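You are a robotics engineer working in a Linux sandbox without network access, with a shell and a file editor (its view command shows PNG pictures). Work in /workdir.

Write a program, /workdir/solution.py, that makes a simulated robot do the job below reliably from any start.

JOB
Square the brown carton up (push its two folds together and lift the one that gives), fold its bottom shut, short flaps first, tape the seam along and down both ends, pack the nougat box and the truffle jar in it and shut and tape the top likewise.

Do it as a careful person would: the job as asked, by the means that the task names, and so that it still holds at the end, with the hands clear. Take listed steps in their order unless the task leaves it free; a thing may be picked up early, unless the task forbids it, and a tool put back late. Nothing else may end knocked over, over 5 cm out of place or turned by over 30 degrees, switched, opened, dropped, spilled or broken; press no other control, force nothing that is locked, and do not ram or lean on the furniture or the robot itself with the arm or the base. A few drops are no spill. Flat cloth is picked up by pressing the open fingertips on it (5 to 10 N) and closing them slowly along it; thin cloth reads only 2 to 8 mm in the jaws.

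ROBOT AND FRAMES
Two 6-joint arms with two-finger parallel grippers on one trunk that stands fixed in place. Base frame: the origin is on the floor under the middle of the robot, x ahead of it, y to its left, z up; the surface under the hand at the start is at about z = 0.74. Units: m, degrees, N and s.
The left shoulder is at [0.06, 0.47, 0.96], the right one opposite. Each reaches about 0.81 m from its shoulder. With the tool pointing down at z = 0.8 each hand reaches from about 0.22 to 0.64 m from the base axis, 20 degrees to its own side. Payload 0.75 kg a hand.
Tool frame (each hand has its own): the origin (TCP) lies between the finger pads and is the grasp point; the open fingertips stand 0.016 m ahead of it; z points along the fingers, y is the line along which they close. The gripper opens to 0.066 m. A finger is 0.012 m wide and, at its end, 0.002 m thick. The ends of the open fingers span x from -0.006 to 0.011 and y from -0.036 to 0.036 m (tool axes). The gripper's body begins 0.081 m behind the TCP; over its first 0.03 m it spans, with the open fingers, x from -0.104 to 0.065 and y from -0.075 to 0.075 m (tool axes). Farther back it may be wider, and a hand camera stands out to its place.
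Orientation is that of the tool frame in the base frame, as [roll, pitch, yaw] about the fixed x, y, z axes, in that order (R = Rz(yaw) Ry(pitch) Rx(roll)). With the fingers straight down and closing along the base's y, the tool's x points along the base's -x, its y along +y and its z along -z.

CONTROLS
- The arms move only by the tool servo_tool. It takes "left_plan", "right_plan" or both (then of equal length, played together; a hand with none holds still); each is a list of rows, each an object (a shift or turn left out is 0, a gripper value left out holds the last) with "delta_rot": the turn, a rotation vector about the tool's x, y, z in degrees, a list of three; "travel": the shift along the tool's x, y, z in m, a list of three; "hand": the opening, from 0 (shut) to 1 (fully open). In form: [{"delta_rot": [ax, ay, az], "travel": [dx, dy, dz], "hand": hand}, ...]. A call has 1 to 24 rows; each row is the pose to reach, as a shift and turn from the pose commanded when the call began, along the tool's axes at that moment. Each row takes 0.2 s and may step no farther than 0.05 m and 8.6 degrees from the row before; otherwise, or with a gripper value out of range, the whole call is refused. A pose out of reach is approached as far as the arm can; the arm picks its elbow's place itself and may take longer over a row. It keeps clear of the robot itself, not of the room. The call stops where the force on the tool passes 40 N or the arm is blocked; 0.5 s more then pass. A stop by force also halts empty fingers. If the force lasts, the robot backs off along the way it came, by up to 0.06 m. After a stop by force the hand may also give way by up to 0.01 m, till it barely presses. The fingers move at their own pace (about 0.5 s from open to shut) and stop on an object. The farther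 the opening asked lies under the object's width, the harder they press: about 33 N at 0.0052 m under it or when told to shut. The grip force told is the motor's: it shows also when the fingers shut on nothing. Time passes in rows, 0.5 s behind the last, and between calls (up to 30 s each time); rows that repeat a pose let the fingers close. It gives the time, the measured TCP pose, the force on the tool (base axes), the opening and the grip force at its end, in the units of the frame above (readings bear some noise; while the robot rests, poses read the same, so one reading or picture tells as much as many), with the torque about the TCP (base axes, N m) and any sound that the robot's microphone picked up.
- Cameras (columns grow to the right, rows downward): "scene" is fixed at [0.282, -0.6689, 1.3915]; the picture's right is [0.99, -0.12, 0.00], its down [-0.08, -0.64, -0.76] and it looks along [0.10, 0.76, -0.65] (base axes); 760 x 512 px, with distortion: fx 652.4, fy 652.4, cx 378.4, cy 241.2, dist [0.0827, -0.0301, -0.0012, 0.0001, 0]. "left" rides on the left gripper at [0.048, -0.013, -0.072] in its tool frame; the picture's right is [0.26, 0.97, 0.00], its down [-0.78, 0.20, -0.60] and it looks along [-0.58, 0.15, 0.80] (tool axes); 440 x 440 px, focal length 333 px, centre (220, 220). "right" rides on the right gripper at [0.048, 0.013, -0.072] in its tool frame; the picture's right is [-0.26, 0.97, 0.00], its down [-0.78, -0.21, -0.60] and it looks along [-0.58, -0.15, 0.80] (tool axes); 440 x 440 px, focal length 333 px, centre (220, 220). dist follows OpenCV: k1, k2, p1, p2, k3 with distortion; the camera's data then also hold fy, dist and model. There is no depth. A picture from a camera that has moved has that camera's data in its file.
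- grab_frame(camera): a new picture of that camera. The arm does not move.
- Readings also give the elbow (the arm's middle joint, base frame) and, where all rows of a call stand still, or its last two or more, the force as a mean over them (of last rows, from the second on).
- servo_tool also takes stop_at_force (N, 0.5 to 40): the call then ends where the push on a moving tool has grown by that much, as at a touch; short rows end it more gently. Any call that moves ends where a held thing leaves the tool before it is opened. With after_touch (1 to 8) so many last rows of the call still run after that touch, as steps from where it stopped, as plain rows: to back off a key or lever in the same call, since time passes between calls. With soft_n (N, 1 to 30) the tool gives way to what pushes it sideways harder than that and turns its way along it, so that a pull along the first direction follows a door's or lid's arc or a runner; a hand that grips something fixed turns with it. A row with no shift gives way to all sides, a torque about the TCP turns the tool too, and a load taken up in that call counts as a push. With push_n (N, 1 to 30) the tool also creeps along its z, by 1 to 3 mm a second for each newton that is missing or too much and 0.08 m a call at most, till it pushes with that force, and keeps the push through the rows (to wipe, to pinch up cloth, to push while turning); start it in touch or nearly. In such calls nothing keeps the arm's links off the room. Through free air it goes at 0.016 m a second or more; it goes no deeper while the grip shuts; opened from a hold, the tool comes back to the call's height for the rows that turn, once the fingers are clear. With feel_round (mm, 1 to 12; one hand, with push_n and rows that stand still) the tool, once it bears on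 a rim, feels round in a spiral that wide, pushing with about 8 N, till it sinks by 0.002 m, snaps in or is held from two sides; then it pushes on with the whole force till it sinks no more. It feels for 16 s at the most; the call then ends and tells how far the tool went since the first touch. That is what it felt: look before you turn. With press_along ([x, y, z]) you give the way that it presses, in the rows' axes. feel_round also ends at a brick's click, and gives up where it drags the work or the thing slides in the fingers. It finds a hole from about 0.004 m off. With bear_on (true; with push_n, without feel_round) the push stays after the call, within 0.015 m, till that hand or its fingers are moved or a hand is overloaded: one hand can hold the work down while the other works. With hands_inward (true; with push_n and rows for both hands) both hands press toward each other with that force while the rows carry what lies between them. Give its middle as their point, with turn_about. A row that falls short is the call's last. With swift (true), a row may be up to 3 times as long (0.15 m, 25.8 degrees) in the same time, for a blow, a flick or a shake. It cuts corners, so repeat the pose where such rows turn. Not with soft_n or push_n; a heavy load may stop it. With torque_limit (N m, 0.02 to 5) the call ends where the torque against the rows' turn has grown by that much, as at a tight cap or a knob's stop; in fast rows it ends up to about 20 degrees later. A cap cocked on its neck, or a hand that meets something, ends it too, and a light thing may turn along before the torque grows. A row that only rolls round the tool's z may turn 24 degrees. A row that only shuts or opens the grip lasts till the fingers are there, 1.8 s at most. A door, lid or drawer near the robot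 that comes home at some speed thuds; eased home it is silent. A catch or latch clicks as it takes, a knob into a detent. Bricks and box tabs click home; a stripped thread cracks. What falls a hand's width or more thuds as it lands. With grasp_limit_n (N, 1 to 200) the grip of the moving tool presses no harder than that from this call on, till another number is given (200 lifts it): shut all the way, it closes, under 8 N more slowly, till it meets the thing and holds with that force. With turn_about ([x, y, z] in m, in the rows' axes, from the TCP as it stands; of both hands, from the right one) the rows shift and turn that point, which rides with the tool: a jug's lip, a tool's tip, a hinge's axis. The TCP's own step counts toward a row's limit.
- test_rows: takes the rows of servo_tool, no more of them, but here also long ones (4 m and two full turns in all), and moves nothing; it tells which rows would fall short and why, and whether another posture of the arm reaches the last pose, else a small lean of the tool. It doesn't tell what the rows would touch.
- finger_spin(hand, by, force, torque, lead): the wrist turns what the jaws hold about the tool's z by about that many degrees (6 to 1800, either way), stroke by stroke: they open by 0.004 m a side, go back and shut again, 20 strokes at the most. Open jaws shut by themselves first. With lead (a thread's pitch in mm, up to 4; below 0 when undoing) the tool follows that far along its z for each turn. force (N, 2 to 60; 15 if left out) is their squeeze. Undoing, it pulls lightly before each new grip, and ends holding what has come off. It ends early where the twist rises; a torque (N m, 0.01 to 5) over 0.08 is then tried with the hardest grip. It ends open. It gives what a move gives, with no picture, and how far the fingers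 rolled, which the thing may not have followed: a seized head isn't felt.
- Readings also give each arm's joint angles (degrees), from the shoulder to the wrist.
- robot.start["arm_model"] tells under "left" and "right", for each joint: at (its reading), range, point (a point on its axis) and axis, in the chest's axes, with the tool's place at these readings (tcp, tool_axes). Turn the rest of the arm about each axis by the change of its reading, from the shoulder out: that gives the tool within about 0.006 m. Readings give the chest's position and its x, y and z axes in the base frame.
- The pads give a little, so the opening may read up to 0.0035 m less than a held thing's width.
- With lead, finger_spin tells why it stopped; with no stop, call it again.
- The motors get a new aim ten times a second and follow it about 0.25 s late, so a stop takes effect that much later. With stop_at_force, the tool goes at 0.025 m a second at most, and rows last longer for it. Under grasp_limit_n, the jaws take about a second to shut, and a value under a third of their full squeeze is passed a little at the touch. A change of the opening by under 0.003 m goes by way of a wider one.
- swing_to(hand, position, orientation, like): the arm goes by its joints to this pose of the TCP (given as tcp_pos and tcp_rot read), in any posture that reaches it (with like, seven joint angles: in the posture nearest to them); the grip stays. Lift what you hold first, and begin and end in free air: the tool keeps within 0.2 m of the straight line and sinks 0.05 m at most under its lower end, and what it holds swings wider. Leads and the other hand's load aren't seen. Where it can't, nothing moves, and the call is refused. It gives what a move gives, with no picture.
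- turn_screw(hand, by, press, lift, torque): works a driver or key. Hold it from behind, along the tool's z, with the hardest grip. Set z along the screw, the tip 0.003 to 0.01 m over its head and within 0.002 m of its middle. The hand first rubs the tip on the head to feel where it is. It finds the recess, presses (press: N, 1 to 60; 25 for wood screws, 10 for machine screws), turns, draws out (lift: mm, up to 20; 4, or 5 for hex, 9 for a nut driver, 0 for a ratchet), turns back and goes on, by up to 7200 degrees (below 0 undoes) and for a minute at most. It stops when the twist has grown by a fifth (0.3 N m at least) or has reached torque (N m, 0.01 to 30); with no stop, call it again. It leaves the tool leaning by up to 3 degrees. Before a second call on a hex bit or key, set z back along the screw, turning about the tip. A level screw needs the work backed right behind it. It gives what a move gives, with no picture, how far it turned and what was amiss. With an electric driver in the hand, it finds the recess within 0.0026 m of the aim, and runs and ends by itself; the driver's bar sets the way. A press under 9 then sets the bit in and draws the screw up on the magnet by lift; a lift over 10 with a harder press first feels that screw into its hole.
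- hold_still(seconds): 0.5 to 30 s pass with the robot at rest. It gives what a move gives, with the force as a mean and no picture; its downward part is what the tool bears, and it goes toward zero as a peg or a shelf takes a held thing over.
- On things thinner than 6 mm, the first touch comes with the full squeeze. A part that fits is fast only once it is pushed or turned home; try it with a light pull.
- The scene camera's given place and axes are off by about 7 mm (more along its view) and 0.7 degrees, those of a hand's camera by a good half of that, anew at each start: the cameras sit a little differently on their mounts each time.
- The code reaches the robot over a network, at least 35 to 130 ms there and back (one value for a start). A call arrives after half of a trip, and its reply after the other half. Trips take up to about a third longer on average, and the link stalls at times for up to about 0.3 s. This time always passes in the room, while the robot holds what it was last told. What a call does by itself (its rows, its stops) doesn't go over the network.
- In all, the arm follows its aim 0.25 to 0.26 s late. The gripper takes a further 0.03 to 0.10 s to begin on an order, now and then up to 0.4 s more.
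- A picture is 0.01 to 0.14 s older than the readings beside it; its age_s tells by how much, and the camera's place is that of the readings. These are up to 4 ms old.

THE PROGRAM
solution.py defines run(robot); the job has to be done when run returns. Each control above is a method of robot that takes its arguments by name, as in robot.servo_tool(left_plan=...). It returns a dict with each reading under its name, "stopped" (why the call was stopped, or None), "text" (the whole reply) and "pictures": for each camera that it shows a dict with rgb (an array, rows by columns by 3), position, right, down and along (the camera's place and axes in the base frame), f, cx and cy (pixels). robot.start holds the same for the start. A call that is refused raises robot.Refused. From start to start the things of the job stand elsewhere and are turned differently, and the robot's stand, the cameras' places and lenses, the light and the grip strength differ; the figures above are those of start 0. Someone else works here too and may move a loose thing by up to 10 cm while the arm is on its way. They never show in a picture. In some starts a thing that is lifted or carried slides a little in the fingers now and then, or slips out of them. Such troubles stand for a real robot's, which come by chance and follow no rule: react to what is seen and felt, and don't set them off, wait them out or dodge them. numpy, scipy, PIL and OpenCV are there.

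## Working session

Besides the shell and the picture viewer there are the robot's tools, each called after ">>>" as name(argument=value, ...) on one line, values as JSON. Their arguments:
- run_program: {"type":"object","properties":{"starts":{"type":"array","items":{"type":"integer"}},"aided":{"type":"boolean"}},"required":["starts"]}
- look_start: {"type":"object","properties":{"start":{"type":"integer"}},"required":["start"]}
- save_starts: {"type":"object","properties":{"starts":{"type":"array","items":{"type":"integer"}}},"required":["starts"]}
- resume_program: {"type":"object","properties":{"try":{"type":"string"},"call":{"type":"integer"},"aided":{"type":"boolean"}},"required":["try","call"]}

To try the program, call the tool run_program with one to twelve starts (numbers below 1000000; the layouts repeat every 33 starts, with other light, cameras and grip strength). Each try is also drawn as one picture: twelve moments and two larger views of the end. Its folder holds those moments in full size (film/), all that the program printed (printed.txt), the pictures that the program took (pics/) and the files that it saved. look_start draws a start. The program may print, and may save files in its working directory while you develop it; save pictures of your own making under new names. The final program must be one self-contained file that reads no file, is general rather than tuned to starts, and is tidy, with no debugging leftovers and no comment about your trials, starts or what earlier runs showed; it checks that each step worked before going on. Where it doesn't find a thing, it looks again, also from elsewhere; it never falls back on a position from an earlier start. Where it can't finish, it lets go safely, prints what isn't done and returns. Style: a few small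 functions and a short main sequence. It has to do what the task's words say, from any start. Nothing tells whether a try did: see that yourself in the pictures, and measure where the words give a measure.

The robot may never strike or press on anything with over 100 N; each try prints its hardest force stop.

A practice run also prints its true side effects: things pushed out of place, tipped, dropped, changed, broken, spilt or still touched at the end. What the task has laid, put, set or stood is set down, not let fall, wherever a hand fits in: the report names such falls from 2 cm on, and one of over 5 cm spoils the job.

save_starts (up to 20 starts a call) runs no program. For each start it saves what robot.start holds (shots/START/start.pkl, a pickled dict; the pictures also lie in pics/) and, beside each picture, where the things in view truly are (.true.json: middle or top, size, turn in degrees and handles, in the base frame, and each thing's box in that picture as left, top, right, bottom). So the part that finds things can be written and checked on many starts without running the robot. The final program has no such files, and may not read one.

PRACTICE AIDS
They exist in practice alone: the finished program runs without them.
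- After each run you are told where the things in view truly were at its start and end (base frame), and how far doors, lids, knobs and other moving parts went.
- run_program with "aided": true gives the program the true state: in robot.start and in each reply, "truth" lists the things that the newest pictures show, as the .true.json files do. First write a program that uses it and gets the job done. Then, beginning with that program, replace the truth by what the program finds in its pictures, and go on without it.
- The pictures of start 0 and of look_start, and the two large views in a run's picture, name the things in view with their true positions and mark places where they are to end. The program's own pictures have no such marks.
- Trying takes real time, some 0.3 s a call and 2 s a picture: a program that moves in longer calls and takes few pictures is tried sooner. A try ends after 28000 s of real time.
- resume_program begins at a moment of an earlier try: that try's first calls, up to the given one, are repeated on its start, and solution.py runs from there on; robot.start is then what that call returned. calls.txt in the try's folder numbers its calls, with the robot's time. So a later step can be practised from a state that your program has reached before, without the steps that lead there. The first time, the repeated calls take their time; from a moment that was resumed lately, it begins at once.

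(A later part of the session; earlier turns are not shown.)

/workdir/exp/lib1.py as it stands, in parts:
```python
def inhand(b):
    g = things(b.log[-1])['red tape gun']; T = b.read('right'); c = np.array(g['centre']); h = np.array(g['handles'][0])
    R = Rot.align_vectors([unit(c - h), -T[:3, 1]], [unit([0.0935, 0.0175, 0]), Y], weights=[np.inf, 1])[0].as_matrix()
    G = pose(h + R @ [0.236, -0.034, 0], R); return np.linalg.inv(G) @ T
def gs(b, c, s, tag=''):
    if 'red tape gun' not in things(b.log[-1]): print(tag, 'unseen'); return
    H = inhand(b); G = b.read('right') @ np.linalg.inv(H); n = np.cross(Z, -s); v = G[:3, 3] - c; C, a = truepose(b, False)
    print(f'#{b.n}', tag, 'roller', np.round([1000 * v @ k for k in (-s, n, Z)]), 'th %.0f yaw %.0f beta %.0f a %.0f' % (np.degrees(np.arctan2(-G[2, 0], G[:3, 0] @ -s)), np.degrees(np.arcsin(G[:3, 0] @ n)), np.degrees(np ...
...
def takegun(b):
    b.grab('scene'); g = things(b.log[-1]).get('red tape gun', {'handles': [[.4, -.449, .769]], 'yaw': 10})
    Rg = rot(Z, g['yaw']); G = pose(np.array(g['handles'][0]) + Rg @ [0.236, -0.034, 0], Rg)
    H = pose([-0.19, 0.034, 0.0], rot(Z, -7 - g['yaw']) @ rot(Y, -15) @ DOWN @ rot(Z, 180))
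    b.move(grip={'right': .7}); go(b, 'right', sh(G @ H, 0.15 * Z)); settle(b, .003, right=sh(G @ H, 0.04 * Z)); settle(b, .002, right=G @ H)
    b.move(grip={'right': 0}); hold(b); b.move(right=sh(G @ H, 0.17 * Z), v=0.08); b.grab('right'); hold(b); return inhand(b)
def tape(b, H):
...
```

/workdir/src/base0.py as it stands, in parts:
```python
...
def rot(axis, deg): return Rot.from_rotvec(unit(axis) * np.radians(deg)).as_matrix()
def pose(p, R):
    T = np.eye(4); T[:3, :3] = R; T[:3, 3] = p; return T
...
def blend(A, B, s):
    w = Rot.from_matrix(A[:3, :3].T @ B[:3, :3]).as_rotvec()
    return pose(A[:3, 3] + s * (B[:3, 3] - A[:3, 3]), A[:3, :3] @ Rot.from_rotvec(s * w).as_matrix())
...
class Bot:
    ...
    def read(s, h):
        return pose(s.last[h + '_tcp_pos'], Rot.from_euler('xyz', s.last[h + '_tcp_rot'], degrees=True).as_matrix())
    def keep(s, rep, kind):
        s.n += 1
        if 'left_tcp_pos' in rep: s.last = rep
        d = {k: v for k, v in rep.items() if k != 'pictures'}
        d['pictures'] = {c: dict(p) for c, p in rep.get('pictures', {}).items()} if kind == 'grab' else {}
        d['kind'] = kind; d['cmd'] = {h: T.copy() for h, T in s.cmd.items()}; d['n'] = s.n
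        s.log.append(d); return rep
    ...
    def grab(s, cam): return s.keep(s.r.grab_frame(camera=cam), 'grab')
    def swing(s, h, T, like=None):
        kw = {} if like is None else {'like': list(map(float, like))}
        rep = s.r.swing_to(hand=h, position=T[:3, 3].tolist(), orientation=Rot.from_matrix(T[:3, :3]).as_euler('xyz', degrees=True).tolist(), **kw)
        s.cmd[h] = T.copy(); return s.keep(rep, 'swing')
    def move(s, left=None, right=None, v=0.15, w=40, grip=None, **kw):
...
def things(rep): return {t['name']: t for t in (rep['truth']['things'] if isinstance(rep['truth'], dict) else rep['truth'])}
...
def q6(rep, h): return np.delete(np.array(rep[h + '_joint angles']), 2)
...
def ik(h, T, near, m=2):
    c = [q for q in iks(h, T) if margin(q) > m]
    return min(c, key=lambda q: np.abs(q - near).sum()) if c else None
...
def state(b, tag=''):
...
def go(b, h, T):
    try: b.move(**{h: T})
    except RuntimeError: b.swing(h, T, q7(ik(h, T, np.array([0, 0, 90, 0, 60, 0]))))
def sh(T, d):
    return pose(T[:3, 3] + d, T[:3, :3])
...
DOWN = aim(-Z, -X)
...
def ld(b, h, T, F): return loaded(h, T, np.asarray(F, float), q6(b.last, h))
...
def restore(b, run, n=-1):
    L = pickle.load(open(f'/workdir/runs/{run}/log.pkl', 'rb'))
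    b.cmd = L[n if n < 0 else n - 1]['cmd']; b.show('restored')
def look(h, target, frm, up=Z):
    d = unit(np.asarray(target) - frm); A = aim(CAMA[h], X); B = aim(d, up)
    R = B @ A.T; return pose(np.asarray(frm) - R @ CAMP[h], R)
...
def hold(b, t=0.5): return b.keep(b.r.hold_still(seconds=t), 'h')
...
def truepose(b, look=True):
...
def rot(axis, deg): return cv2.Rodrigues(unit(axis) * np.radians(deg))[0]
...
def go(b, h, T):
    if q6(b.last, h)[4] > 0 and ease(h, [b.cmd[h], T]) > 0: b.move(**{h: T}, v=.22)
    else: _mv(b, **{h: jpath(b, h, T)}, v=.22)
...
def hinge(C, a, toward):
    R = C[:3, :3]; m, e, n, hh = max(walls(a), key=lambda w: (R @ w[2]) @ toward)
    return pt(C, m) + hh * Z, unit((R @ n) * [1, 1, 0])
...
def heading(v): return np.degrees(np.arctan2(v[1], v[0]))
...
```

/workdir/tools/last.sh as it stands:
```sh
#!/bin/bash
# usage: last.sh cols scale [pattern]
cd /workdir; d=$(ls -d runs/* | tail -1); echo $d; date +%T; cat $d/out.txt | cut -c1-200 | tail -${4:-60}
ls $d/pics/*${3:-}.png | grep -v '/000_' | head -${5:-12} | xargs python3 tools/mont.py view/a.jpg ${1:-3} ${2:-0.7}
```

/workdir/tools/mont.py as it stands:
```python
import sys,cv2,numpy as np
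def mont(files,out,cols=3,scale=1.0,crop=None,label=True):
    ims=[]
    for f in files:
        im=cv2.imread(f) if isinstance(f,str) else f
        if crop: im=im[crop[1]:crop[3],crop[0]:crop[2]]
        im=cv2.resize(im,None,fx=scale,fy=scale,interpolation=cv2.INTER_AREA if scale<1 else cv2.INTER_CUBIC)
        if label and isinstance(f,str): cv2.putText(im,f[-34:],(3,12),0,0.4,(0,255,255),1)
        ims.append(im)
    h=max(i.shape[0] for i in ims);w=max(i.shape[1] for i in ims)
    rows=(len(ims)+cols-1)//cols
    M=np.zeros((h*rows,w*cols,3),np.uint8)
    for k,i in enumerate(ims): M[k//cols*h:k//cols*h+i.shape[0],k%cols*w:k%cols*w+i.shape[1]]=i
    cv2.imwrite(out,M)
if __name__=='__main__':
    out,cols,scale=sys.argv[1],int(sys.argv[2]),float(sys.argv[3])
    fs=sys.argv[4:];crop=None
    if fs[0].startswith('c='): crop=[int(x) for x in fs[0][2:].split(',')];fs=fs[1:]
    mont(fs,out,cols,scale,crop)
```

```bash
cd /workdir && cat > exp/e23.py <<'E'
def main(b):
    restore(b, '046_start26'); b.move(left=sh(b.cmd['left'], [0, .1, .05]), right=sh(b.cmd['right'], [0, -.1, .05]))
    go(b, 'right', pose([.4, -.4, 1.0], DOWN)); b.grab('right'); hold(b); b.gun = things(b.log[-1])['red tape gun']
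    H = takegun(b); print('RESUME', b.n); tape(b, H)
E
sed -i "s/get('red tape gun', {'handles': \[\[.4, -.449, .769\]\], 'yaw': 10})/get('red tape gun') or b.gun/" exp/lib1.py
cat src/base0.py exp/lib1.py exp/e23.py > solution.py
```

```text
(no output)
```

>>> resume_program(try="runs/046_start26", call=412, aided=true)

```text
start 26: the program ran to its end; ended at 691 s after 67 calls; force stops 0; side effects: order gun is still touched; picture: runs/047_start26/film.png
truly, at the start (base frame, m): brown carton middle [0.455, 0.02, 0.742], turned -90.0 degrees; nougat box middle [0.508, 0.251, 0.757], turned -147.0 degrees; brown carton inside top [0.41, 0.02, 0.813], turned -90.0 degrees; truffle jar middle [0.363, -0.264, 0.776], turned -54.0 degrees; brown carton back bottom flap middle [0.369, -0.12, 0.751], turned to 0.0 degrees (shut 90.0, open 0.0); brown carton left bottom flap middle [0.373, 0.05, 0.748], turned to 0.0 degrees (shut 90.0, open 0.0); brown carton front bottom flap middle [0.369, 0.02, 0.742], turned to 0.0 degrees (shut 90.0, open 0.0); brown carton left wall middle [0.455, 0.05, 0.748], turned to 2.0 degrees (shut 90.0, open 0.0); brown carton back wall middle [0.455, -0.12, 0.751], turned to 178.0 degrees (shut 90.0, open 0.0); brown carton right wall middle [0.455, -0.15, 0.744], turned to 2.0 degrees (shut 90.0, open 0.0); brown carton left top flap middle [0.537, 0.05, 0.748], turned to 0.0 degrees (shut 90.0, open 0.0); brown carton back top flap middle [0.541, -0.12, 0.751], turned to 0.0 degrees (shut 90.0, open 0.0); brown carton right top flap middle [0.537, -0.15, 0.744], turned to -0.0 degrees (shut 90.0, open 0.0); brown carton front top flap middle [0.541, 0.02, 0.742], turned to 0.0 degrees (shut 90.0,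 open 0.0); red tape gun middle [0.489, -0.416, 0.769], turned 10.0 degrees
truly, at the end (base frame, m): brown carton middle [0.396, 0.066, 0.792], turned -21.0 degrees; red tape gun middle [0.352, -0.25, 1.049], turned -28.0 degrees; brown carton left top flap middle [0.309, 0.022, 0.839], turned to 90.0 degrees (shut 90.0, open 0.0); brown carton left wall middle [0.275, 0.035, 0.792], turned to 89.6 degrees (shut 90.0, open 0.0); brown carton front top flap middle [0.383, 0.033, 0.843], turned to 90.3 degrees (shut 90.0, open 0.0); brown carton back top flap middle [0.358, -0.035, 0.843], turned to 90.1 degrees (shut 90.0, open 0.0); brown carton back wall middle [0.346, -0.068, 0.792], turned to 90.4 degrees (shut 90.0, open 0.0); brown carton right top flap middle [0.432, -0.025, 0.839], turned to 90.0 degrees (shut 90.0, open 0.0); brown carton right wall middle [0.466, -0.037, 0.792], turned to 89.6 degrees (shut 90.0, open 0.0)
truly, parts that move: brown carton back bottom flap turns from 90 (shut) to 0 (open) degrees: 0 at the start, 0 to 0 on the way, 0 at the end; brown carton left bottom flap turns from 90 (shut) to 0 (open) degrees: 0 at the start, 0 to 89.8 on the way, 89.7 at the end; brown carton front bottom flap turns from 90 (shut) to 0 (open) degrees: 0 at the start, 0 to 0 on the way, 0 at the end; brown carton left wall turns from 90 (shut) to 0 (open) degrees: 2 at the start, 2 to 89.7 on the way, 89.6 at the end; brown carton back wall turns from 90 (shut) to 0 (open) degrees: 178 at the start, 90.3 to 178 on the way, 90.4 at the end; brown carton right wall turns from 90 (shut) to 0 (open) degrees: 2 at the start, 2 to 89.7 on the way, 89.6 at the end; brown carton left top flap turns from 90 (shut) to 0 (open) degrees: 0 at the start, 0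 to 90.1 on the way, 90 at the end; brown carton back top flap turns from 90 (shut) to 0 (open) degrees: 0 at the start, -63.5 to 90.3 on the way, 90.1 at the end
```

```bash
cd /workdir && tools/last.sh 3 0.7
```

```text
runs/047_start26
13:24:29
#0 restored l p [0.4039 0.1013 0.9681] dp [ -2.9  -1.  -10.1] dr [0.4 1.  0.3] F [1.3, -0.9, -5.5] gap 0.0658
#0 restored r p [ 0.3221 -0.0991  0.9757] dp [-6.1  7.2 -2.5] dr [-0.4  0.1  0.5] F [6.9, 6.7, -3.5] gap 0.0658
RESUME 17
#31 t=635  Tb=90 Tf=90 Tl=90 Tr=90 a=89.6 ([0.395, 0.066, 0.792], -21.0, 90) 
#32 0.125 -0.045 98 (0, 0) roller [116.  -4. -46.] th 98 yaw -2 beta 51 a -196 gap 0.0216 F [-11. -13.  -7.] Mn -0.14 box [ -0.  -0. -52.] -21 
#33 0.098 -0.04 98 (-4, 0) roller [115. -10. -62.] th 92 yaw -3 beta 50 a -197 gap 0.0223 F [18. 18. -3.] Mn -0.50 box [ -0.  -0. -52.] -21 rip
#34 0.098 0.0 98 (-4, 2) roller [113.  -6. -20.] th 92 yaw -2 beta 50 a -197 gap 0.0225 F [  3.  -2. -10.] Mn -0.70 box [ -0.  -0. -52.] -21 snap, rip
#35 0.105 0.025 95 (-1, 3) roller [103.  -4.   9.] th 94 yaw -3 beta 50 a -198 gap 0.0221 F [ 3.  2. -9.] Mn -0.07 box [ -0.  -0. -52.] -21 rip
#36 0.08 0.025 80 (0, 3) roller [74.  3. 15.] th 80 yaw -1 beta 51 a -198 gap 0.0216 F [ 7. 17. -1.] Mn 0.27 box [ -0.  -0. -52.] -21 
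#37 0.07 0.012 70 (0, -5) roller [71. -2. 11.] th 68 yaw -1 beta 50 a -197 gap 0.0216 F [ 2. 10.  8.] Mn -0.16 box [ -0.  -0. -52.] -21 rip
#38 0.02 0.012 70 (-1, -6) roller [27. -3. 10.] th 67 yaw -2 beta 50 a -198 gap 0.0216 F [2. 5. 4.] Mn -0.48 box [ -0.  -0. -52.] -21 rip
#44 t=659  Tb=90 Tf=90 Tl=90 Tr=90 a=89.6 ([0.395, 0.066, 0.792], -21.0, 90) 
RESUME 44
#45 -0.04 0.012 55 (-1, -6) roller [-39.  -5.  10.] th 53 yaw -2 beta 50 a -197 gap 0.0219 F [ 2. -4.  1.] Mn -0.11 box [ -0.  -0. -52.] -21 rip, rip
#46 -0.095 0.012 38 (-1, -6) roller [-93.  -7.  11.] th 35 yaw -1 beta 51 a -197 gap 0.0219 F [  7. -10.  -0.] Mn -0.09 box [ -0.  -0. -52.] -21 rip
#48 -0.125 0.012 35 (0, 0) roller [-128.   -5.   10.] th 35 yaw -1 beta 51 a -197 gap 0.0216 F [  8. -11.  -4.] Mn 0.55 box [ -0.  -0. -52.] -21 
#49 -0.12 -0.008 35 (0, 0) roller [-128.   -0.   -5.] th 36 yaw -1 beta 51 a -197 gap 0.0216 F [-0.  1. -1.] Mn 0.34 box [ -0.  -0. -52.] -21 
#51 -0.1 -0.008 35 (4, 0) roller [-116.   -4.  -10.] th 34 yaw -1 beta 49 a -197 gap 0.0216 F [-14.   9.  -2.] Mn 0.41 box [ -0.  -0. -52.] -21 rip
#52 -0.1 -0.03 35 (4, -2) roller [-116.   -2.  -10.] th 34 yaw -1 beta 48 a -196 gap 0.0216 F [-10.   1.   9.] Mn -0.20 box [ -0.  -0. -52.] -21 
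#53 -0.1 -0.055 35 (4, -2) roller [-115.   -5.  -12.] th 27 yaw -1 beta 46 a -196 gap 0.0225 F [-13.   2.  12.] Mn -0.70 box [ -0.  -0. -52.] -21 
#55 -0.105 -0.055 50 (4, 0) roller [-116.   -2.   -8.] th 40 yaw -1 beta 44 a -195 gap 0.023 F [-14.   6.  14.] Mn -0.83 box [  0.   0. -52.] -21 
#56 -0.105 -0.055 65 (4, 0) roller [-115.   -3.   -3.] th 59 yaw -4 beta 41 a -194 gap 0.0221 F [-12.   7.  22.] Mn -0.54 box [  0.   0. -52.] -21 
#58 -0.11 -0.055 80 (4, 0) roller [-117.   -1.    2.] th 81 yaw -5 beta 39 a -193 gap 0.0219 F [-4.  6. 28.] Mn 0.18 box [  0.   0. -52.] -21 rip
#60 -0.15 -0.045 80 (0, 0) roller [-117.   -5.   -1.] th 70 yaw -4 beta 43 a -192 gap 0.023 F [ 2. -8. 15.] Mn -0.85 box [  0.   0. -52.] -21 rip
#61 t=682  Tb=90 Tf=90 Tl=90 Tr=90 a=89.6 ([0.396, 0.066, 0.792], -21.0, 90) rip
#67 t=690  Tb=90 Tf=90 Tl=90 Tr=90 a=89.6 ([0.396, 0.066, 0.792], -21.0, 90) 
```

View /workdir/view/a.jpg

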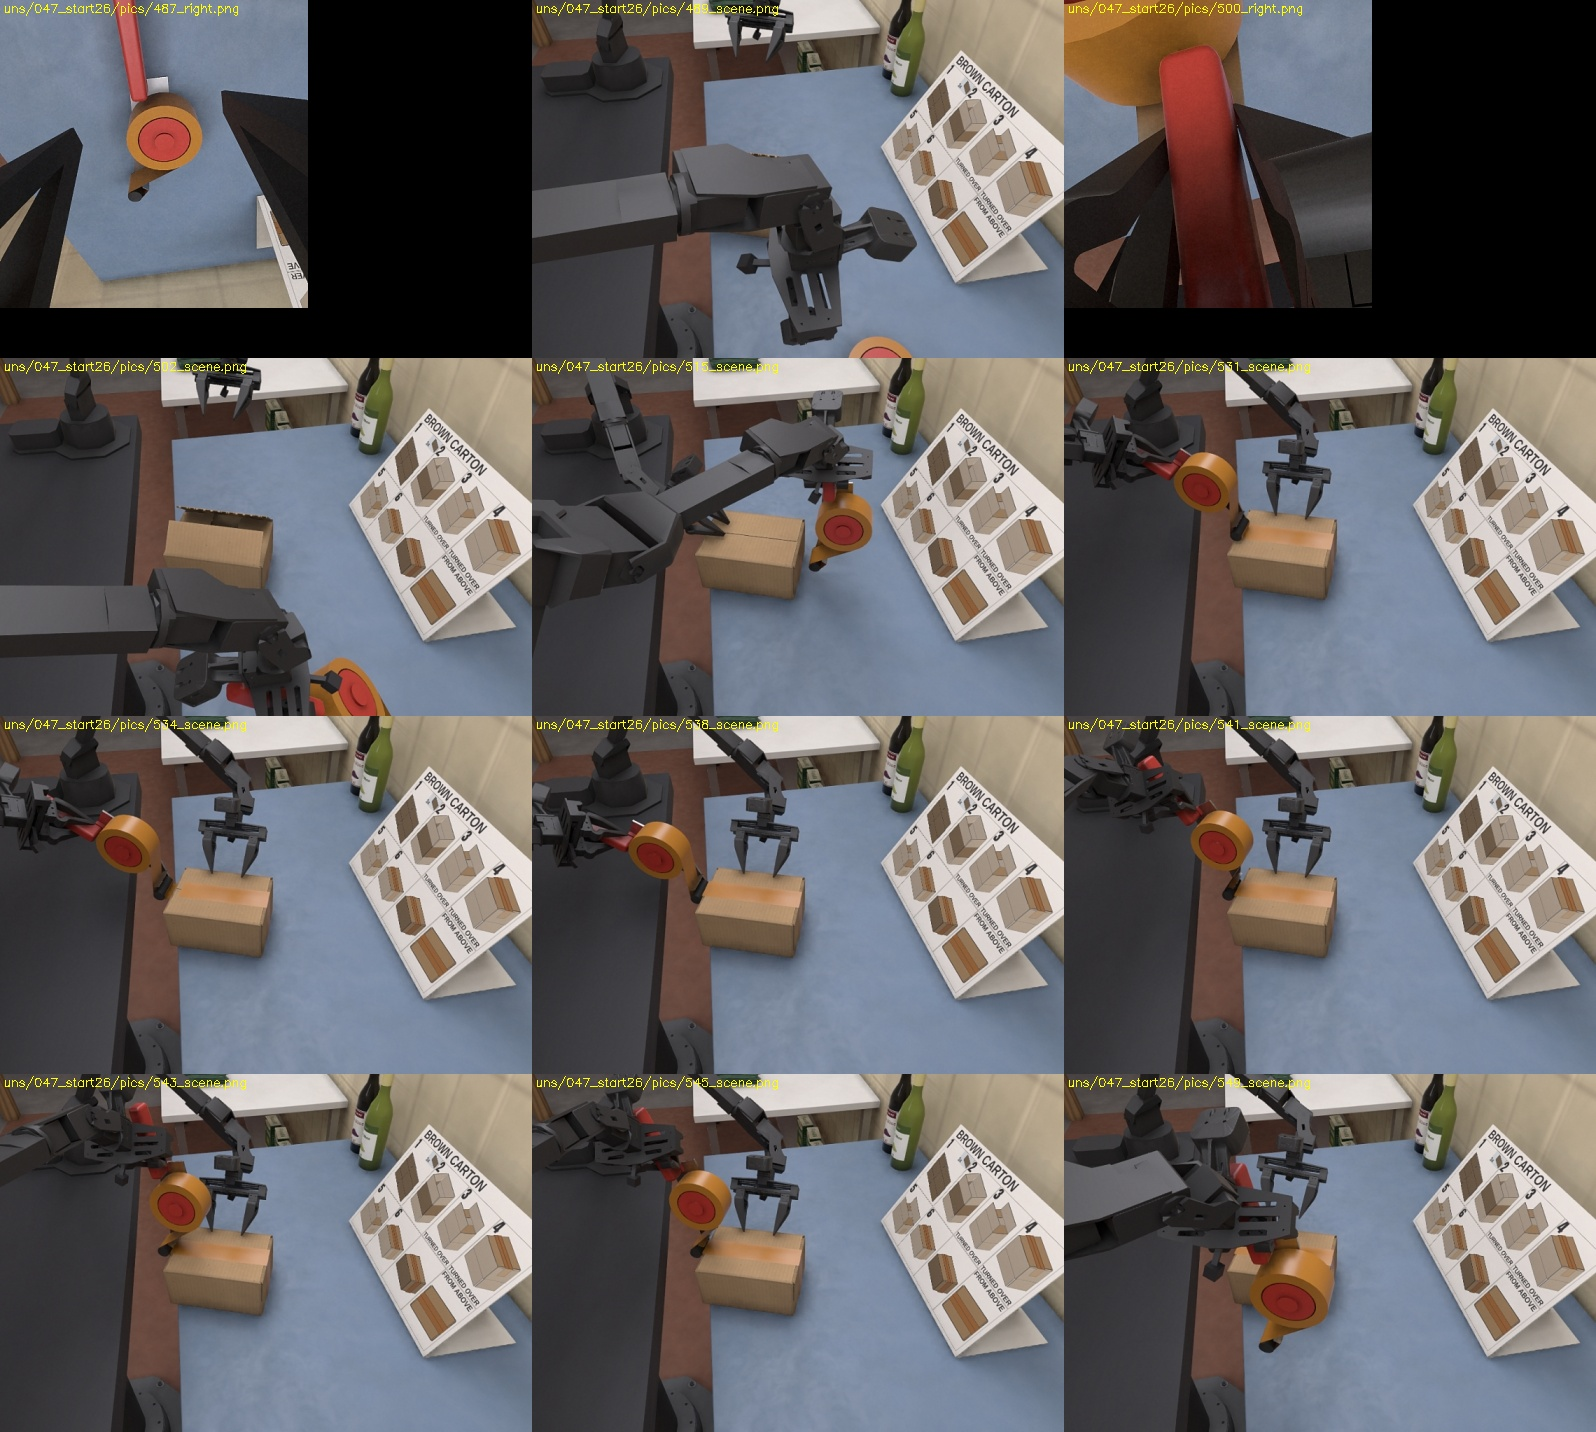

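```bash
cd /workdir && ls runs/047_start26/pics | tail -5; ls runs/047_start26/film; python3 tools/mont.py view/a.jpg 3 1.0 $(ls runs/047_start26/pics/*.png | tail -2) runs/047_start26/film/11*; cut -c1-200 runs/040_start26/out.txt | tail -22
```

```text
545_scene.png
549_scene.json
549_scene.png
551_left.json
551_left.png
00_561s.png
01_591s.png
02_596s.png
03_615s.png
04_635s.png
05_666s.png
06_674s.png
07_678s.png
08_680s.png
09_682s.png
10_688s.png
11_691s.png
#47 0.125 -0.045 98 (0, 0) roller [116.  -4. -45.] th 98 yaw -2 beta 49 a -195 gap 0.0216 F [-13. -15. -10.] Mn -0.13 box [ -0.   1. -52.] 156 
#48 0.098 -0.04 98 (-4, 0) roller [114.  -5. -61.] th 93 yaw -2 beta 49 a -197 gap 0.0223 F [15. 14. -2.] Mn -0.71 box [ -0.   1. -52.] 156 
#49 0.098 0.0 98 (-4, 2) roller [113.   2.  -0.] th 91 yaw 1 beta 51 a -196 gap 0.0223 F [ 3. -2. -3.] Mn -0.49 box [ -0.   1. -52.] 156 rip, rip
#50 0.105 0.025 95 (-1, 3) roller [93.  6. 29.] th 94 yaw 1 beta 50 a -197 gap 0.0216 F [ -6. -10.  -8.] Mn 0.06 box [ -0.   1. -52.] 156 
#51 0.08 0.025 80 (0, 3) roller [76.  6. 16.] th 80 yaw -0 beta 51 a -196 gap 0.0216 F [ 8. 19.  3.] Mn 0.24 box [ -0.   1. -52.] 156 
#52 0.07 0.012 70 (0, -5) roller [74.  4. 11.] th 68 yaw 0 beta 51 a -197 gap 0.0216 F [ 2. 11.  9.] Mn -0.12 box [ -0.   1. -52.] 156 rip
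#53 0.02 0.012 70 (-1, -6) roller [27.  2. 11.] th 67 yaw 0 beta 50 a -196 gap 0.0216 F [ 2. 10. 10.] Mn -0.40 box [ -0.   1. -52.] 156 rip
#60 t=355  Bb=90 Bf=90 Bl=90 Br=90 Tf=1 a=89.7 ([0.419, 0.048, 0.861], 156.0, 90) 
RESUME 60
#61 -0.04 0.012 55 (-1, -6) roller [-39.  -0.  10.] th 52 yaw 0 beta 51 a -197 gap 0.0219 F [ 2. -6. -1.] Mn -0.13 box [ -0.   1. -52.] 156 rip, rip
#62 -0.095 0.012 38 (-1, -6) roller [-97.  -4.  11.] th 35 yaw -0 beta 50 a -195 gap 0.0219 F [ 6. -9. -3.] Mn -0.01 box [ -0.   1. -52.] 156 rip, rip
#64 -0.125 0.012 35 (0, 0) roller [-130.   -1.   10.] th 35 yaw 0 beta 50 a -196 gap 0.0216 F [  8. -13.  -6.] Mn 0.51 box [ -0.   1. -52.] 156 
#65 -0.12 -0.008 35 (0, 0) roller [-127.    1.   -3.] th 35 yaw 0 beta 50 a -196 gap 0.0216 F [-2.  2.  0.] Mn 0.36 box [ -0.   1. -52.] 156 
#67 -0.1 -0.008 35 (4, 0) roller [-117.    0.  -11.] th 35 yaw -0 beta 49 a -196 gap 0.0216 F [-14.  12.  -1.] Mn 0.43 box [ -0.   1. -52.] 156 rip
#68 -0.1 -0.03 35 (4, -2) roller [-116.    1.  -11.] th 33 yaw 0 beta 48 a -195 gap 0.0216 F [-13.   6.   8.] Mn -0.22 box [ -0.   1. -52.] 156 
#69 -0.1 -0.055 35 (4, -2) roller [-115.    4.  -66.] th 41 yaw 1 beta 50 a -195 gap 0.023 F [-5.  3.  0.] Mn 0.42 box [  2.   0. -52.] 156 rip
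#71 -0.105 -0.055 50 (4, 0) roller [-122.    4.  -70.] th 54 yaw -0 beta 50 a -195 gap 0.0228 F [-10.  12.  -4.] Mn 0.34 box [  2.   0. -52.] 156 
#72 -0.105 -0.055 65 (4, 0) roller [-138.    4.  -62.] th 70 yaw -0 beta 49 a -196 gap 0.0228 F [-11.  11.   1.] Mn 0.50 box [  2.   0. -52.] 156 
#74 -0.11 -0.055 80 (4, 0) roller [-153.    4.  -48.] th 86 yaw -0 beta 48 a -196 gap 0.0228 F [-8.  3.  3.] Mn 0.63 box [  2.   0. -52.] 156 
#76 -0.15 -0.045 80 (0, 0) roller [-163.   -4.  -48.] th 83 yaw -1 beta 50 a -197 gap 0.0223 F [  3. -12.  -8.] Mn 0.15 box [  2.   0. -52.] 156 
#77 t=378  Bb=90 Bf=90 Bl=90 Br=90 a=89.7 ([0.42, 0.047, 0.861], 156.0, 90) 
#83 t=385  Bb=90 Bf=90 Bl=90 Br=90 a=89.7 ([0.42, 0.047, 0.861], 156.0, 90) 
```

View /workdir/view/a.jpg

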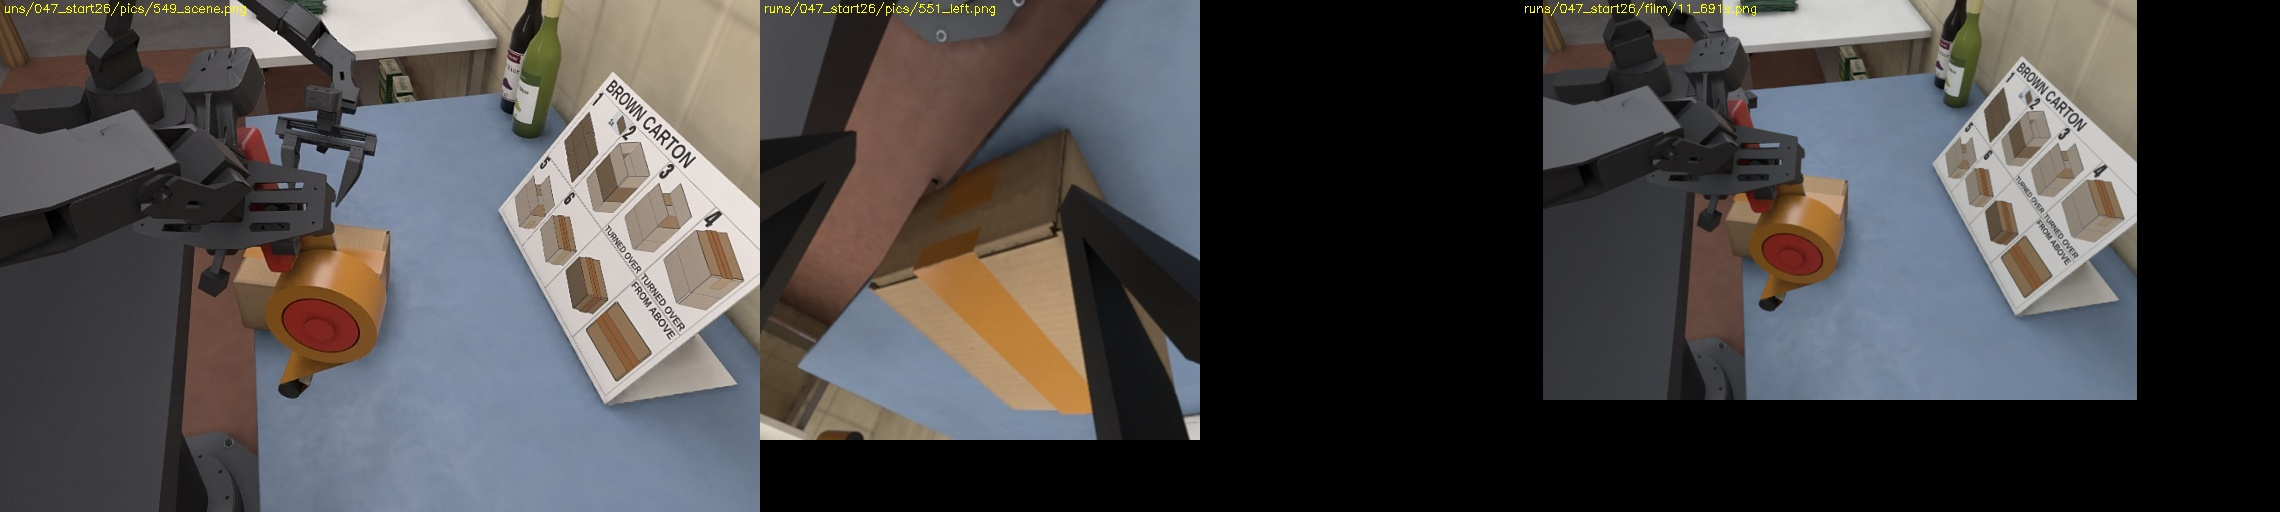

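```bash
cd /workdir && python3 - <<'E'
import pickle,glob
for r in sorted(glob.glob('runs/0[34]*/log.pkl')):
    L=pickle.load(open(r,'rb'))
    h=[(d['n'],d['heard']) for d in L if d.get('heard')]
    if h: print(r,h)
L=pickle.load(open('runs/047_start26/log.pkl','rb'))
for d in L[59:66]:
    print(d['n'],d['kind'],d.get('right_tcp_pos'),d.get('right_contact_force'),d.get('heard'))
print([l for l in L[33]['text'].split('\n') if 'hear' in l])
E
```

```text
runs/036_start26/log.pkl [(8, 'rip'), (14, 'rip')]
runs/037_start26/log.pkl [(6, 'rip'), (12, 'rip'), (14, 'rip'), (16, 'rip')]
runs/038_start26/log.pkl [(5, 'rip'), (6, 'rip'), (8, 'rip'), (10, 'rip'), (11, 'rip'), (20, 'rip, rip')]
runs/039_start26/log.pkl [(5, 'rip')]
runs/040_start26/log.pkl [(49, 'rip, rip'), (52, 'rip'), (53, 'rip'), (61, 'rip, rip'), (62, 'rip, rip'), (67, 'rip'), (69, 'rip'), (79, 'snap')]
runs/047_start26/log.pkl [(33, 'rip'), (34, 'snap, rip'), (35, 'rip'), (37, 'rip'), (38, 'rip'), (45, 'rip, rip'), (46, 'rip'), (51, 'rip'), (58, 'rip'), (60, 'rip'), (64, 'snap')]
60 move [0.236, 0.0661, 1.0344] [-1.0, -8.7, 14.6] rip
61 grab None None None
62 move [0.2355, 0.0664, 1.0345] [-1.1, -8.5, 14.5] None
63 move [0.2262, 0.0634, 1.0932] [-3.4, -10.8, -9.4] None
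64 move [0.3329, -0.2331, 1.0962] [7.2, 5.1, -0.8] snap
65 grab None None None
66 move [0.3319, -0.2331, 1.096] [5.8, 4.8, -2.4] None
['heard: snap, rip']
```

```bash
cd /workdir && cat > exp/e24.py <<'E'
def main(b):
    restore(b, '047_start26', 44); b.grab('right'); hold(b); H = inhand(b)
    b.grab('scene'); C, a = truepose(b); c = C[:3, 3] + .052 * Z; n = hinge(C, a, Y)[1]; s = np.cross(Z, n); B = rot(Z, heading(-s))
    gun = lambda x, z, th, F=(0, 0): ld(b, 'right', pose(c - s * x + z * Z, B @ rot(Y, th) @ rot(X, 90)) @ H, -s * F[0] + Z * (F[1] + 3))
    def seq(*rows):
        for x, z, th, F, pic in rows:
            b.move(right=gun(x, z, th, F), v=.04, w=20); gs(b, c, s, f'{x} {z} {th} {F}')
            if pic: b.grab('scene')
    seq((-.04, .012, 55, (-1, -6), 0), (-.095, .012, 38, (-1, -6), 0), (-.125, .012, 35, (0, 0), 0), (-.12, -.012, 35, (0, 0), 0), (-.112, -.012, 35, (0, 0), 0))
    def push(d, rows, N):
        R = b.cmd['right'][:3, :3]
        rep = b.keep(b.r.servo_tool(right_plan=[{'travel': (R.T @ d * (i + 1) / rows).tolist()} for i in range(rows)], push_n=N, press_along=(R.T @ -s).tolist()), 'move')
        gs(b, c, s, f'push {N}'); print(rep['text'].split('chest axes')[1][60:])
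    push(0 * Z, 8, 1); push(0 * Z, 8, 2); push(-.012 * Z, 8, 2); push(-.012 * Z, 8, 2); push(-.012 * Z, 8, 2); b.grab('scene')
    b.swing('right', b.read('right'), b.last['right_joint angles']); gs(b, c, s, 'swing')
    seq((-.112, -.05, 42, (0, 0), 0), (-.112, -.05, 49, (0, 0), 0), (-.113, -.05, 56, (0, 0), 1), (-.116, -.05, 63, (0, 0), 0), (-.118, -.05, 70, (1, 0), 1), (-.118, -.05, 80, (2, 0), 1), (-.14, -.05, 80, (0, 0), 0), (-.16, -.03, 80, (0, 0), 0), (-.16, .0, 80, (0, 0), 0), (-.16, .03, 80, (0, 0), 0), (-.16, .06, 80, (0, 0), 0))
    b.move(left=sh(b.cmd['left'], .08 * Z)); b.move(right=sh(b.cmd['right'], [.1, -.3, 0]))
    go(b, 'left', look('left', c + .1 * s - .03 * Z, c + .2 * s + .12 * n + .12 * Z, -Z)); b.grab('left'); state(b)
E
cat src/base0.py exp/lib1.py exp/e24.py > solution.py
```

```text
(no output)
```

>>> resume_program(try="runs/047_start26", call=456, aided=true)

```text
start 26: the program ran to its end; ended at 706 s after 33 calls; force stops 0; side effects: order gun is still touched; picture: runs/048_start26/film.png
truly, at the start (base frame, m): brown carton middle [0.455, 0.02, 0.742], turned -90.0 degrees; nougat box middle [0.508, 0.251, 0.757], turned -147.0 degrees; brown carton inside top [0.41, 0.02, 0.813], turned -90.0 degrees; truffle jar middle [0.363, -0.264, 0.776], turned -54.0 degrees; brown carton back bottom flap middle [0.369, -0.12, 0.751], turned to 0.0 degrees (shut 90.0, open 0.0); brown carton left bottom flap middle [0.373, 0.05, 0.748], turned to 0.0 degrees (shut 90.0, open 0.0); brown carton front bottom flap middle [0.369, 0.02, 0.742], turned to 0.0 degrees (shut 90.0, open 0.0); brown carton left wall middle [0.455, 0.05, 0.748], turned to 2.0 degrees (shut 90.0, open 0.0); brown carton back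 wall middle [0.455, -0.12, 0.751], turned to 178.0 degrees (shut 90.0, open 0.0); brown carton right wall middle [0.455, -0.15, 0.744], turned to 2.0 degrees (shut 90.0, open 0.0); brown carton left top flap middle [0.537, 0.05, 0.748], turned to 0.0 degrees (shut 90.0, open 0.0); brown carton back top flap middle [0.541, -0.12, 0.751], turned to 0.0 degrees (shut 90.0, open 0.0); brown carton right top flap middle [0.537, -0.15, 0.744], turned to -0.0 degrees (shut 90.0, open 0.0); brown carton front top flap middle [0.541, 0.02, 0.742], turned to 0.0 degrees (shut 90.0, open 0.0); red tape gun middle [0.489, -0.416, 0.769], turned 10.0 degrees
truly, at the end (base frame, m): brown carton middle [0.395, 0.066, 0.792], turned -21.0 degrees; red tape gun middle [0.343, -0.251, 1.047], turned -23.0 degrees; brown carton left top flap middle [0.309, 0.022, 0.839], turned to 90.0 degrees (shut 90.0, open 0.0); brown carton left wall middle [0.275, 0.035, 0.792], turned to 89.6 degrees (shut 90.0, open 0.0); brown carton front top flap middle [0.383, 0.033, 0.843], turned to 90.3 degrees (shut 90.0, open 0.0); brown carton back top flap middle [0.358, -0.035, 0.843], turned to 90.0 degrees (shut 90.0, open 0.0); brown carton back wall middle [0.345, -0.068, 0.792], turned to 90.4 degrees (shut 90.0, open 0.0); brown carton right top flap middle [0.432, -0.025, 0.839], turned to 90.0 degrees (shut 90.0, open 0.0); brown carton right wall middle [0.466, -0.037, 0.792], turned to 89.6 degrees (shut 90.0, open 0.0)
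truly, parts that move: brown carton back bottom flap turns from 90 (shut) to 0 (open) degrees: 0 at the start, 0 to 90 on the way, 90 at the end; brown carton left bottom flap turns from 90 (shut) to 0 (open) degrees: 0 at the start, 0 to 0 on the way, 0 at the end; brown carton front bottom flap turns from 90 (shut) to 0 (open) degrees: 0 at the start, 0 to 0 on the way, 0 at the end; brown carton left wall turns from 90 (shut) to 0 (open) degrees: 2 at the start, 2 to 89.6 on the way, 89.6 at the end; brown carton back wall turns from 90 (shut) to 0 (open) degrees: 178 at the start, 90.4 to 178 on the way, 90.4 at the end; brown carton right wall turns from 90 (shut) to 0 (open) degrees: 2 at the start, 2 to 89.6 on the way, 89.6 at the end; brown carton left top flap turns from 90 (shut) to 0 (open) degrees: 0 at the start, 0 to 90.1 on the way, 90 at the end; brown carton back top flap turns from 90 (shut) to 0 (open) degrees: 0 at the start, 0 to 90.3 on the way, 90 at the end
```

```bash
cd /workdir && tools/last.sh 3 0.7
```

```text
runs/048_start26
13:29:51
#0 restored l p [0.3933 0.0594 0.8606] dp [  6.8 -10.2  26.5] dr [-3.6 -3.2 -0.4] F [-0.4, 1.5, 18.6] gap 0.066
#0 restored r p [0.3561 0.0169 1.0493] dp [1.1 4.5 5. ] dr [-0.6 -1.8  1. ] F [4.1, 4.6, 5.0] gap 0.0216
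#4 -0.04 0.012 55 (-1, -6) roller [-48.   5.  11.] th 54 yaw 1 beta 50 a -197 gap 0.0219 F [0. 1. 2.] Mn 0.08 box [  0.   0. -52.] -21 rip, rip
#5 -0.095 0.012 38 (-1, -6) roller [-98.  -1.  10.] th 36 yaw 1 beta 50 a -197 gap 0.0219 F [ 6. -9. -1.] Mn -0.17 box [  0.   0. -52.] -21 rip, rip
#6 -0.125 0.012 35 (0, 0) roller [-134.    3.    8.] th 36 yaw 1 beta 50 a -197 gap 0.0216 F [  7. -10.  -3.] Mn 0.53 box [  0.   0. -52.] -21 
#7 -0.12 -0.012 35 (0, 0) roller [-132.    6.   -9.] th 36 yaw 1 beta 51 a -197 gap 0.0216 F [-2.  2.  0.] Mn 0.28 box [  0.   0. -52.] -21 
#8 -0.112 -0.012 35 (0, 0) roller [-124.    5.  -17.] th 36 yaw 1 beta 51 a -197 gap 0.0216 F [-4.  7. -3.] Mn 0.34 box [  0.   0. -52.] -21 
#9 push 1 roller [-117.    3.  -28.] th 36 yaw 1 beta 51 a -197 gap 0.0216 F [-9. 13. -7.] Mn 0.42 box [  0.   0. -52.] -21 

stops so far: 1, the hardest at 40 N
#10 push 2 roller [-116.    3.  -28.] th 36 yaw 1 beta 51 a -197 gap 0.0216 F [-8.  9. -7.] Mn 0.41 box [  0.   0. -52.] -21 

stops so far: 1, the hardest at 40 N
#11 push 2 roller [-116.    3.  -34.] th 37 yaw 1 beta 50 a -197 gap 0.0216 F [-7.  7. -4.] Mn 0.46 box [  0.   0. -52.] -21 

stops so far: 1, the hardest at 40 N
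#12 push 2 roller [-117.    6.  -40.] th 38 yaw 1 beta 50 a -197 gap 0.0216 F [-5.  4. -2.] Mn 0.49 box [  0.   0. -52.] -21 

stops so far: 1, the hardest at 40 N
#13 push 2 roller [-116.    8.  -48.] th 38 yaw 2 beta 50 a -196 gap 0.0216 F [-3. -1.  0.] Mn 0.52 box [  0.   0. -52.] -21 

stops so far: 1, the hardest at 40 N
#15 swing roller [-118.    3.  -60.] th 39 yaw 1 beta 50 a -196 gap 0.0216 F [-1.  1. -1.] Mn 0.04 box [ -0.  -0. -52.] -21 
#16 -0.112 -0.05 42 (0, 0) roller [-118.   -3.  -73.] th 44 yaw -1 beta 50 a -197 gap 0.0219 F [-7. 13. -9.] Mn 0.12 box [ -0.  -0. -52.] -21 
#17 -0.112 -0.05 49 (0, 0) roller [-120.   -4.  -71.] th 51 yaw -1 beta 50 a -197 gap 0.0219 F [-7. 13. -6.] Mn 0.12 box [ -0.  -0. -52.] -21 
#18 -0.113 -0.05 56 (0, 0) roller [-128.   -3.  -68.] th 57 yaw -1 beta 50 a -196 gap 0.0219 F [-8. 13. -6.] Mn 0.15 box [ -0.  -0. -52.] -21 
#20 -0.116 -0.05 63 (0, 0) roller [-137.   -2.  -66.] th 65 yaw -0 beta 50 a -197 gap 0.0219 F [-6. 13. -4.] Mn 0.21 box [  0.   0. -52.] -21 
#21 -0.118 -0.05 70 (1, 0) roller [-147.    1.  -64.] th 73 yaw 0 beta 50 a -197 gap 0.0219 F [-7.  5. -1.] Mn 0.31 box [  0.   0. -52.] -21 
#23 -0.118 -0.05 80 (2, 0) roller [-157.    3.  -52.] th 85 yaw 0 beta 49 a -198 gap 0.0219 F [-9.  8.  4.] Mn 0.55 box [  0.   0. -52.] -21 
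#25 -0.14 -0.05 80 (0, 0) roller [-155.    1.  -52.] th 84 yaw -0 beta 50 a -197 gap 0.0219 F [-1. -0. -1.] Mn 0.38 box [  0.   0. -52.] -21 
#26 -0.16 -0.03 80 (0, 0) roller [-170.   -7.  -44.] th 83 yaw -1 beta 50 a -197 gap 0.0219 F [ 1. -7. -7.] Mn 0.26 box [  0.   0. -52.] -21 
#27 -0.16 0.0 80 (0, 0) roller [-171.   -9.  -24.] th 83 yaw -3 beta 50 a -197 gap 0.0219 F [ -1.   0. -10.] Mn 0.14 box [  0.   0. -52.] -21 
#28 -0.16 0.03 80 (0, 0) roller [-169.   -8.    3.] th 83 yaw -2 beta 50 a -197 gap 0.0219 F [ -0.   2. -10.] Mn 0.14 box [  0.   0. -52.] -21 
#29 -0.16 0.06 80 (0, 0) roller [-169.   -7.   34.] th 83 yaw -2 beta 50 a -197 gap 0.0219 F [-0.  2. -9.] Mn 0.10 box [  0.   0. -52.] -21 
#33 t=706  Tb=90 Tf=90 Tl=90 Tr=90 a=89.6 ([0.395, 0.066, 0.792], -21.0, 90) 
```

```bash
cd /workdir && cat > exp/an8.py <<'E'
exec(open('/workdir/src/base0.py').read())
import glob
np.set_printoptions(precision=2,suppress=True,linewidth=200)
def rd(d,h): return pose(d[h+'_tcp_pos'],Rot.from_euler('xyz',d[h+'_tcp_rot'],degrees=True).as_matrix())
W=np.full((2*330,6*300,3),255,np.uint8)
for hi,h in enumerate(('left','right')):
    D=[]
    for r in sorted(glob.glob('runs/*start26/log.pkl')):
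        L=[d for d in pickle.load(open(r,'rb')) if 'left_tcp_pos' in d and 'cmd' in d]
        for p,d in zip(L,L[1:]):
            if d['kind']!='move' or d['stopped'] or np.allclose(p['cmd'][h],d['cmd'][h]): continue
            if d[h+'_tcp_pos'][2]<0.96 or 0.002<d[h+'_finger_gap']<0.03: continue
            q=q6(d,h);qc=ik(h,d['cmd'][h],q,-5);qm=ik(h,rd(d,h),q,-5);qp=ik(h,blend(p['cmd'][h],d['cmd'][h],.8),q,-5)
            if qc is None or qm is None or qp is None or abs(q[4])<20: continue
            D.append((qc-qm,qc-qp,q,q-qm))
    D=np.array(D);print(h,len(D),np.median(D[:,3],0),D[:,3].std(0))
    for j in range(6):
        x0,y0=j*300+150,hi*330+165
        cv2.line(W,(x0-140,y0),(x0+140,y0),(0,0,0));cv2.line(W,(x0,y0-150),(x0,y0+150),(0,0,0))
        for k in(-2,-1,1,2):cv2.line(W,(x0-140,y0-k*70),(x0+140,y0-k*70),(200,200,200))
        for e,dq in zip(D[:,0,j],D[:,1,j]): cv2.circle(W,(int(x0+np.clip(np.sign(dq)*np.sqrt(abs(dq))*40,-140,140)),int(y0-np.clip(e*70,-160,160))),2,(0,0,255),-1)
cv2.imwrite('view/a.jpg',W)
E
python3 exp/an8.py
```

```text
left 75 [ 0.    0.08 -0.12 -0.02  0.03 -0.04] [0.04 0.04 0.06 0.11 0.06 0.1 ]
right 76 [ 0.    0.08 -0.12 -0.05  0.05  0.01] [0.04 0.04 0.05 0.1  0.06 0.1 ]
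```

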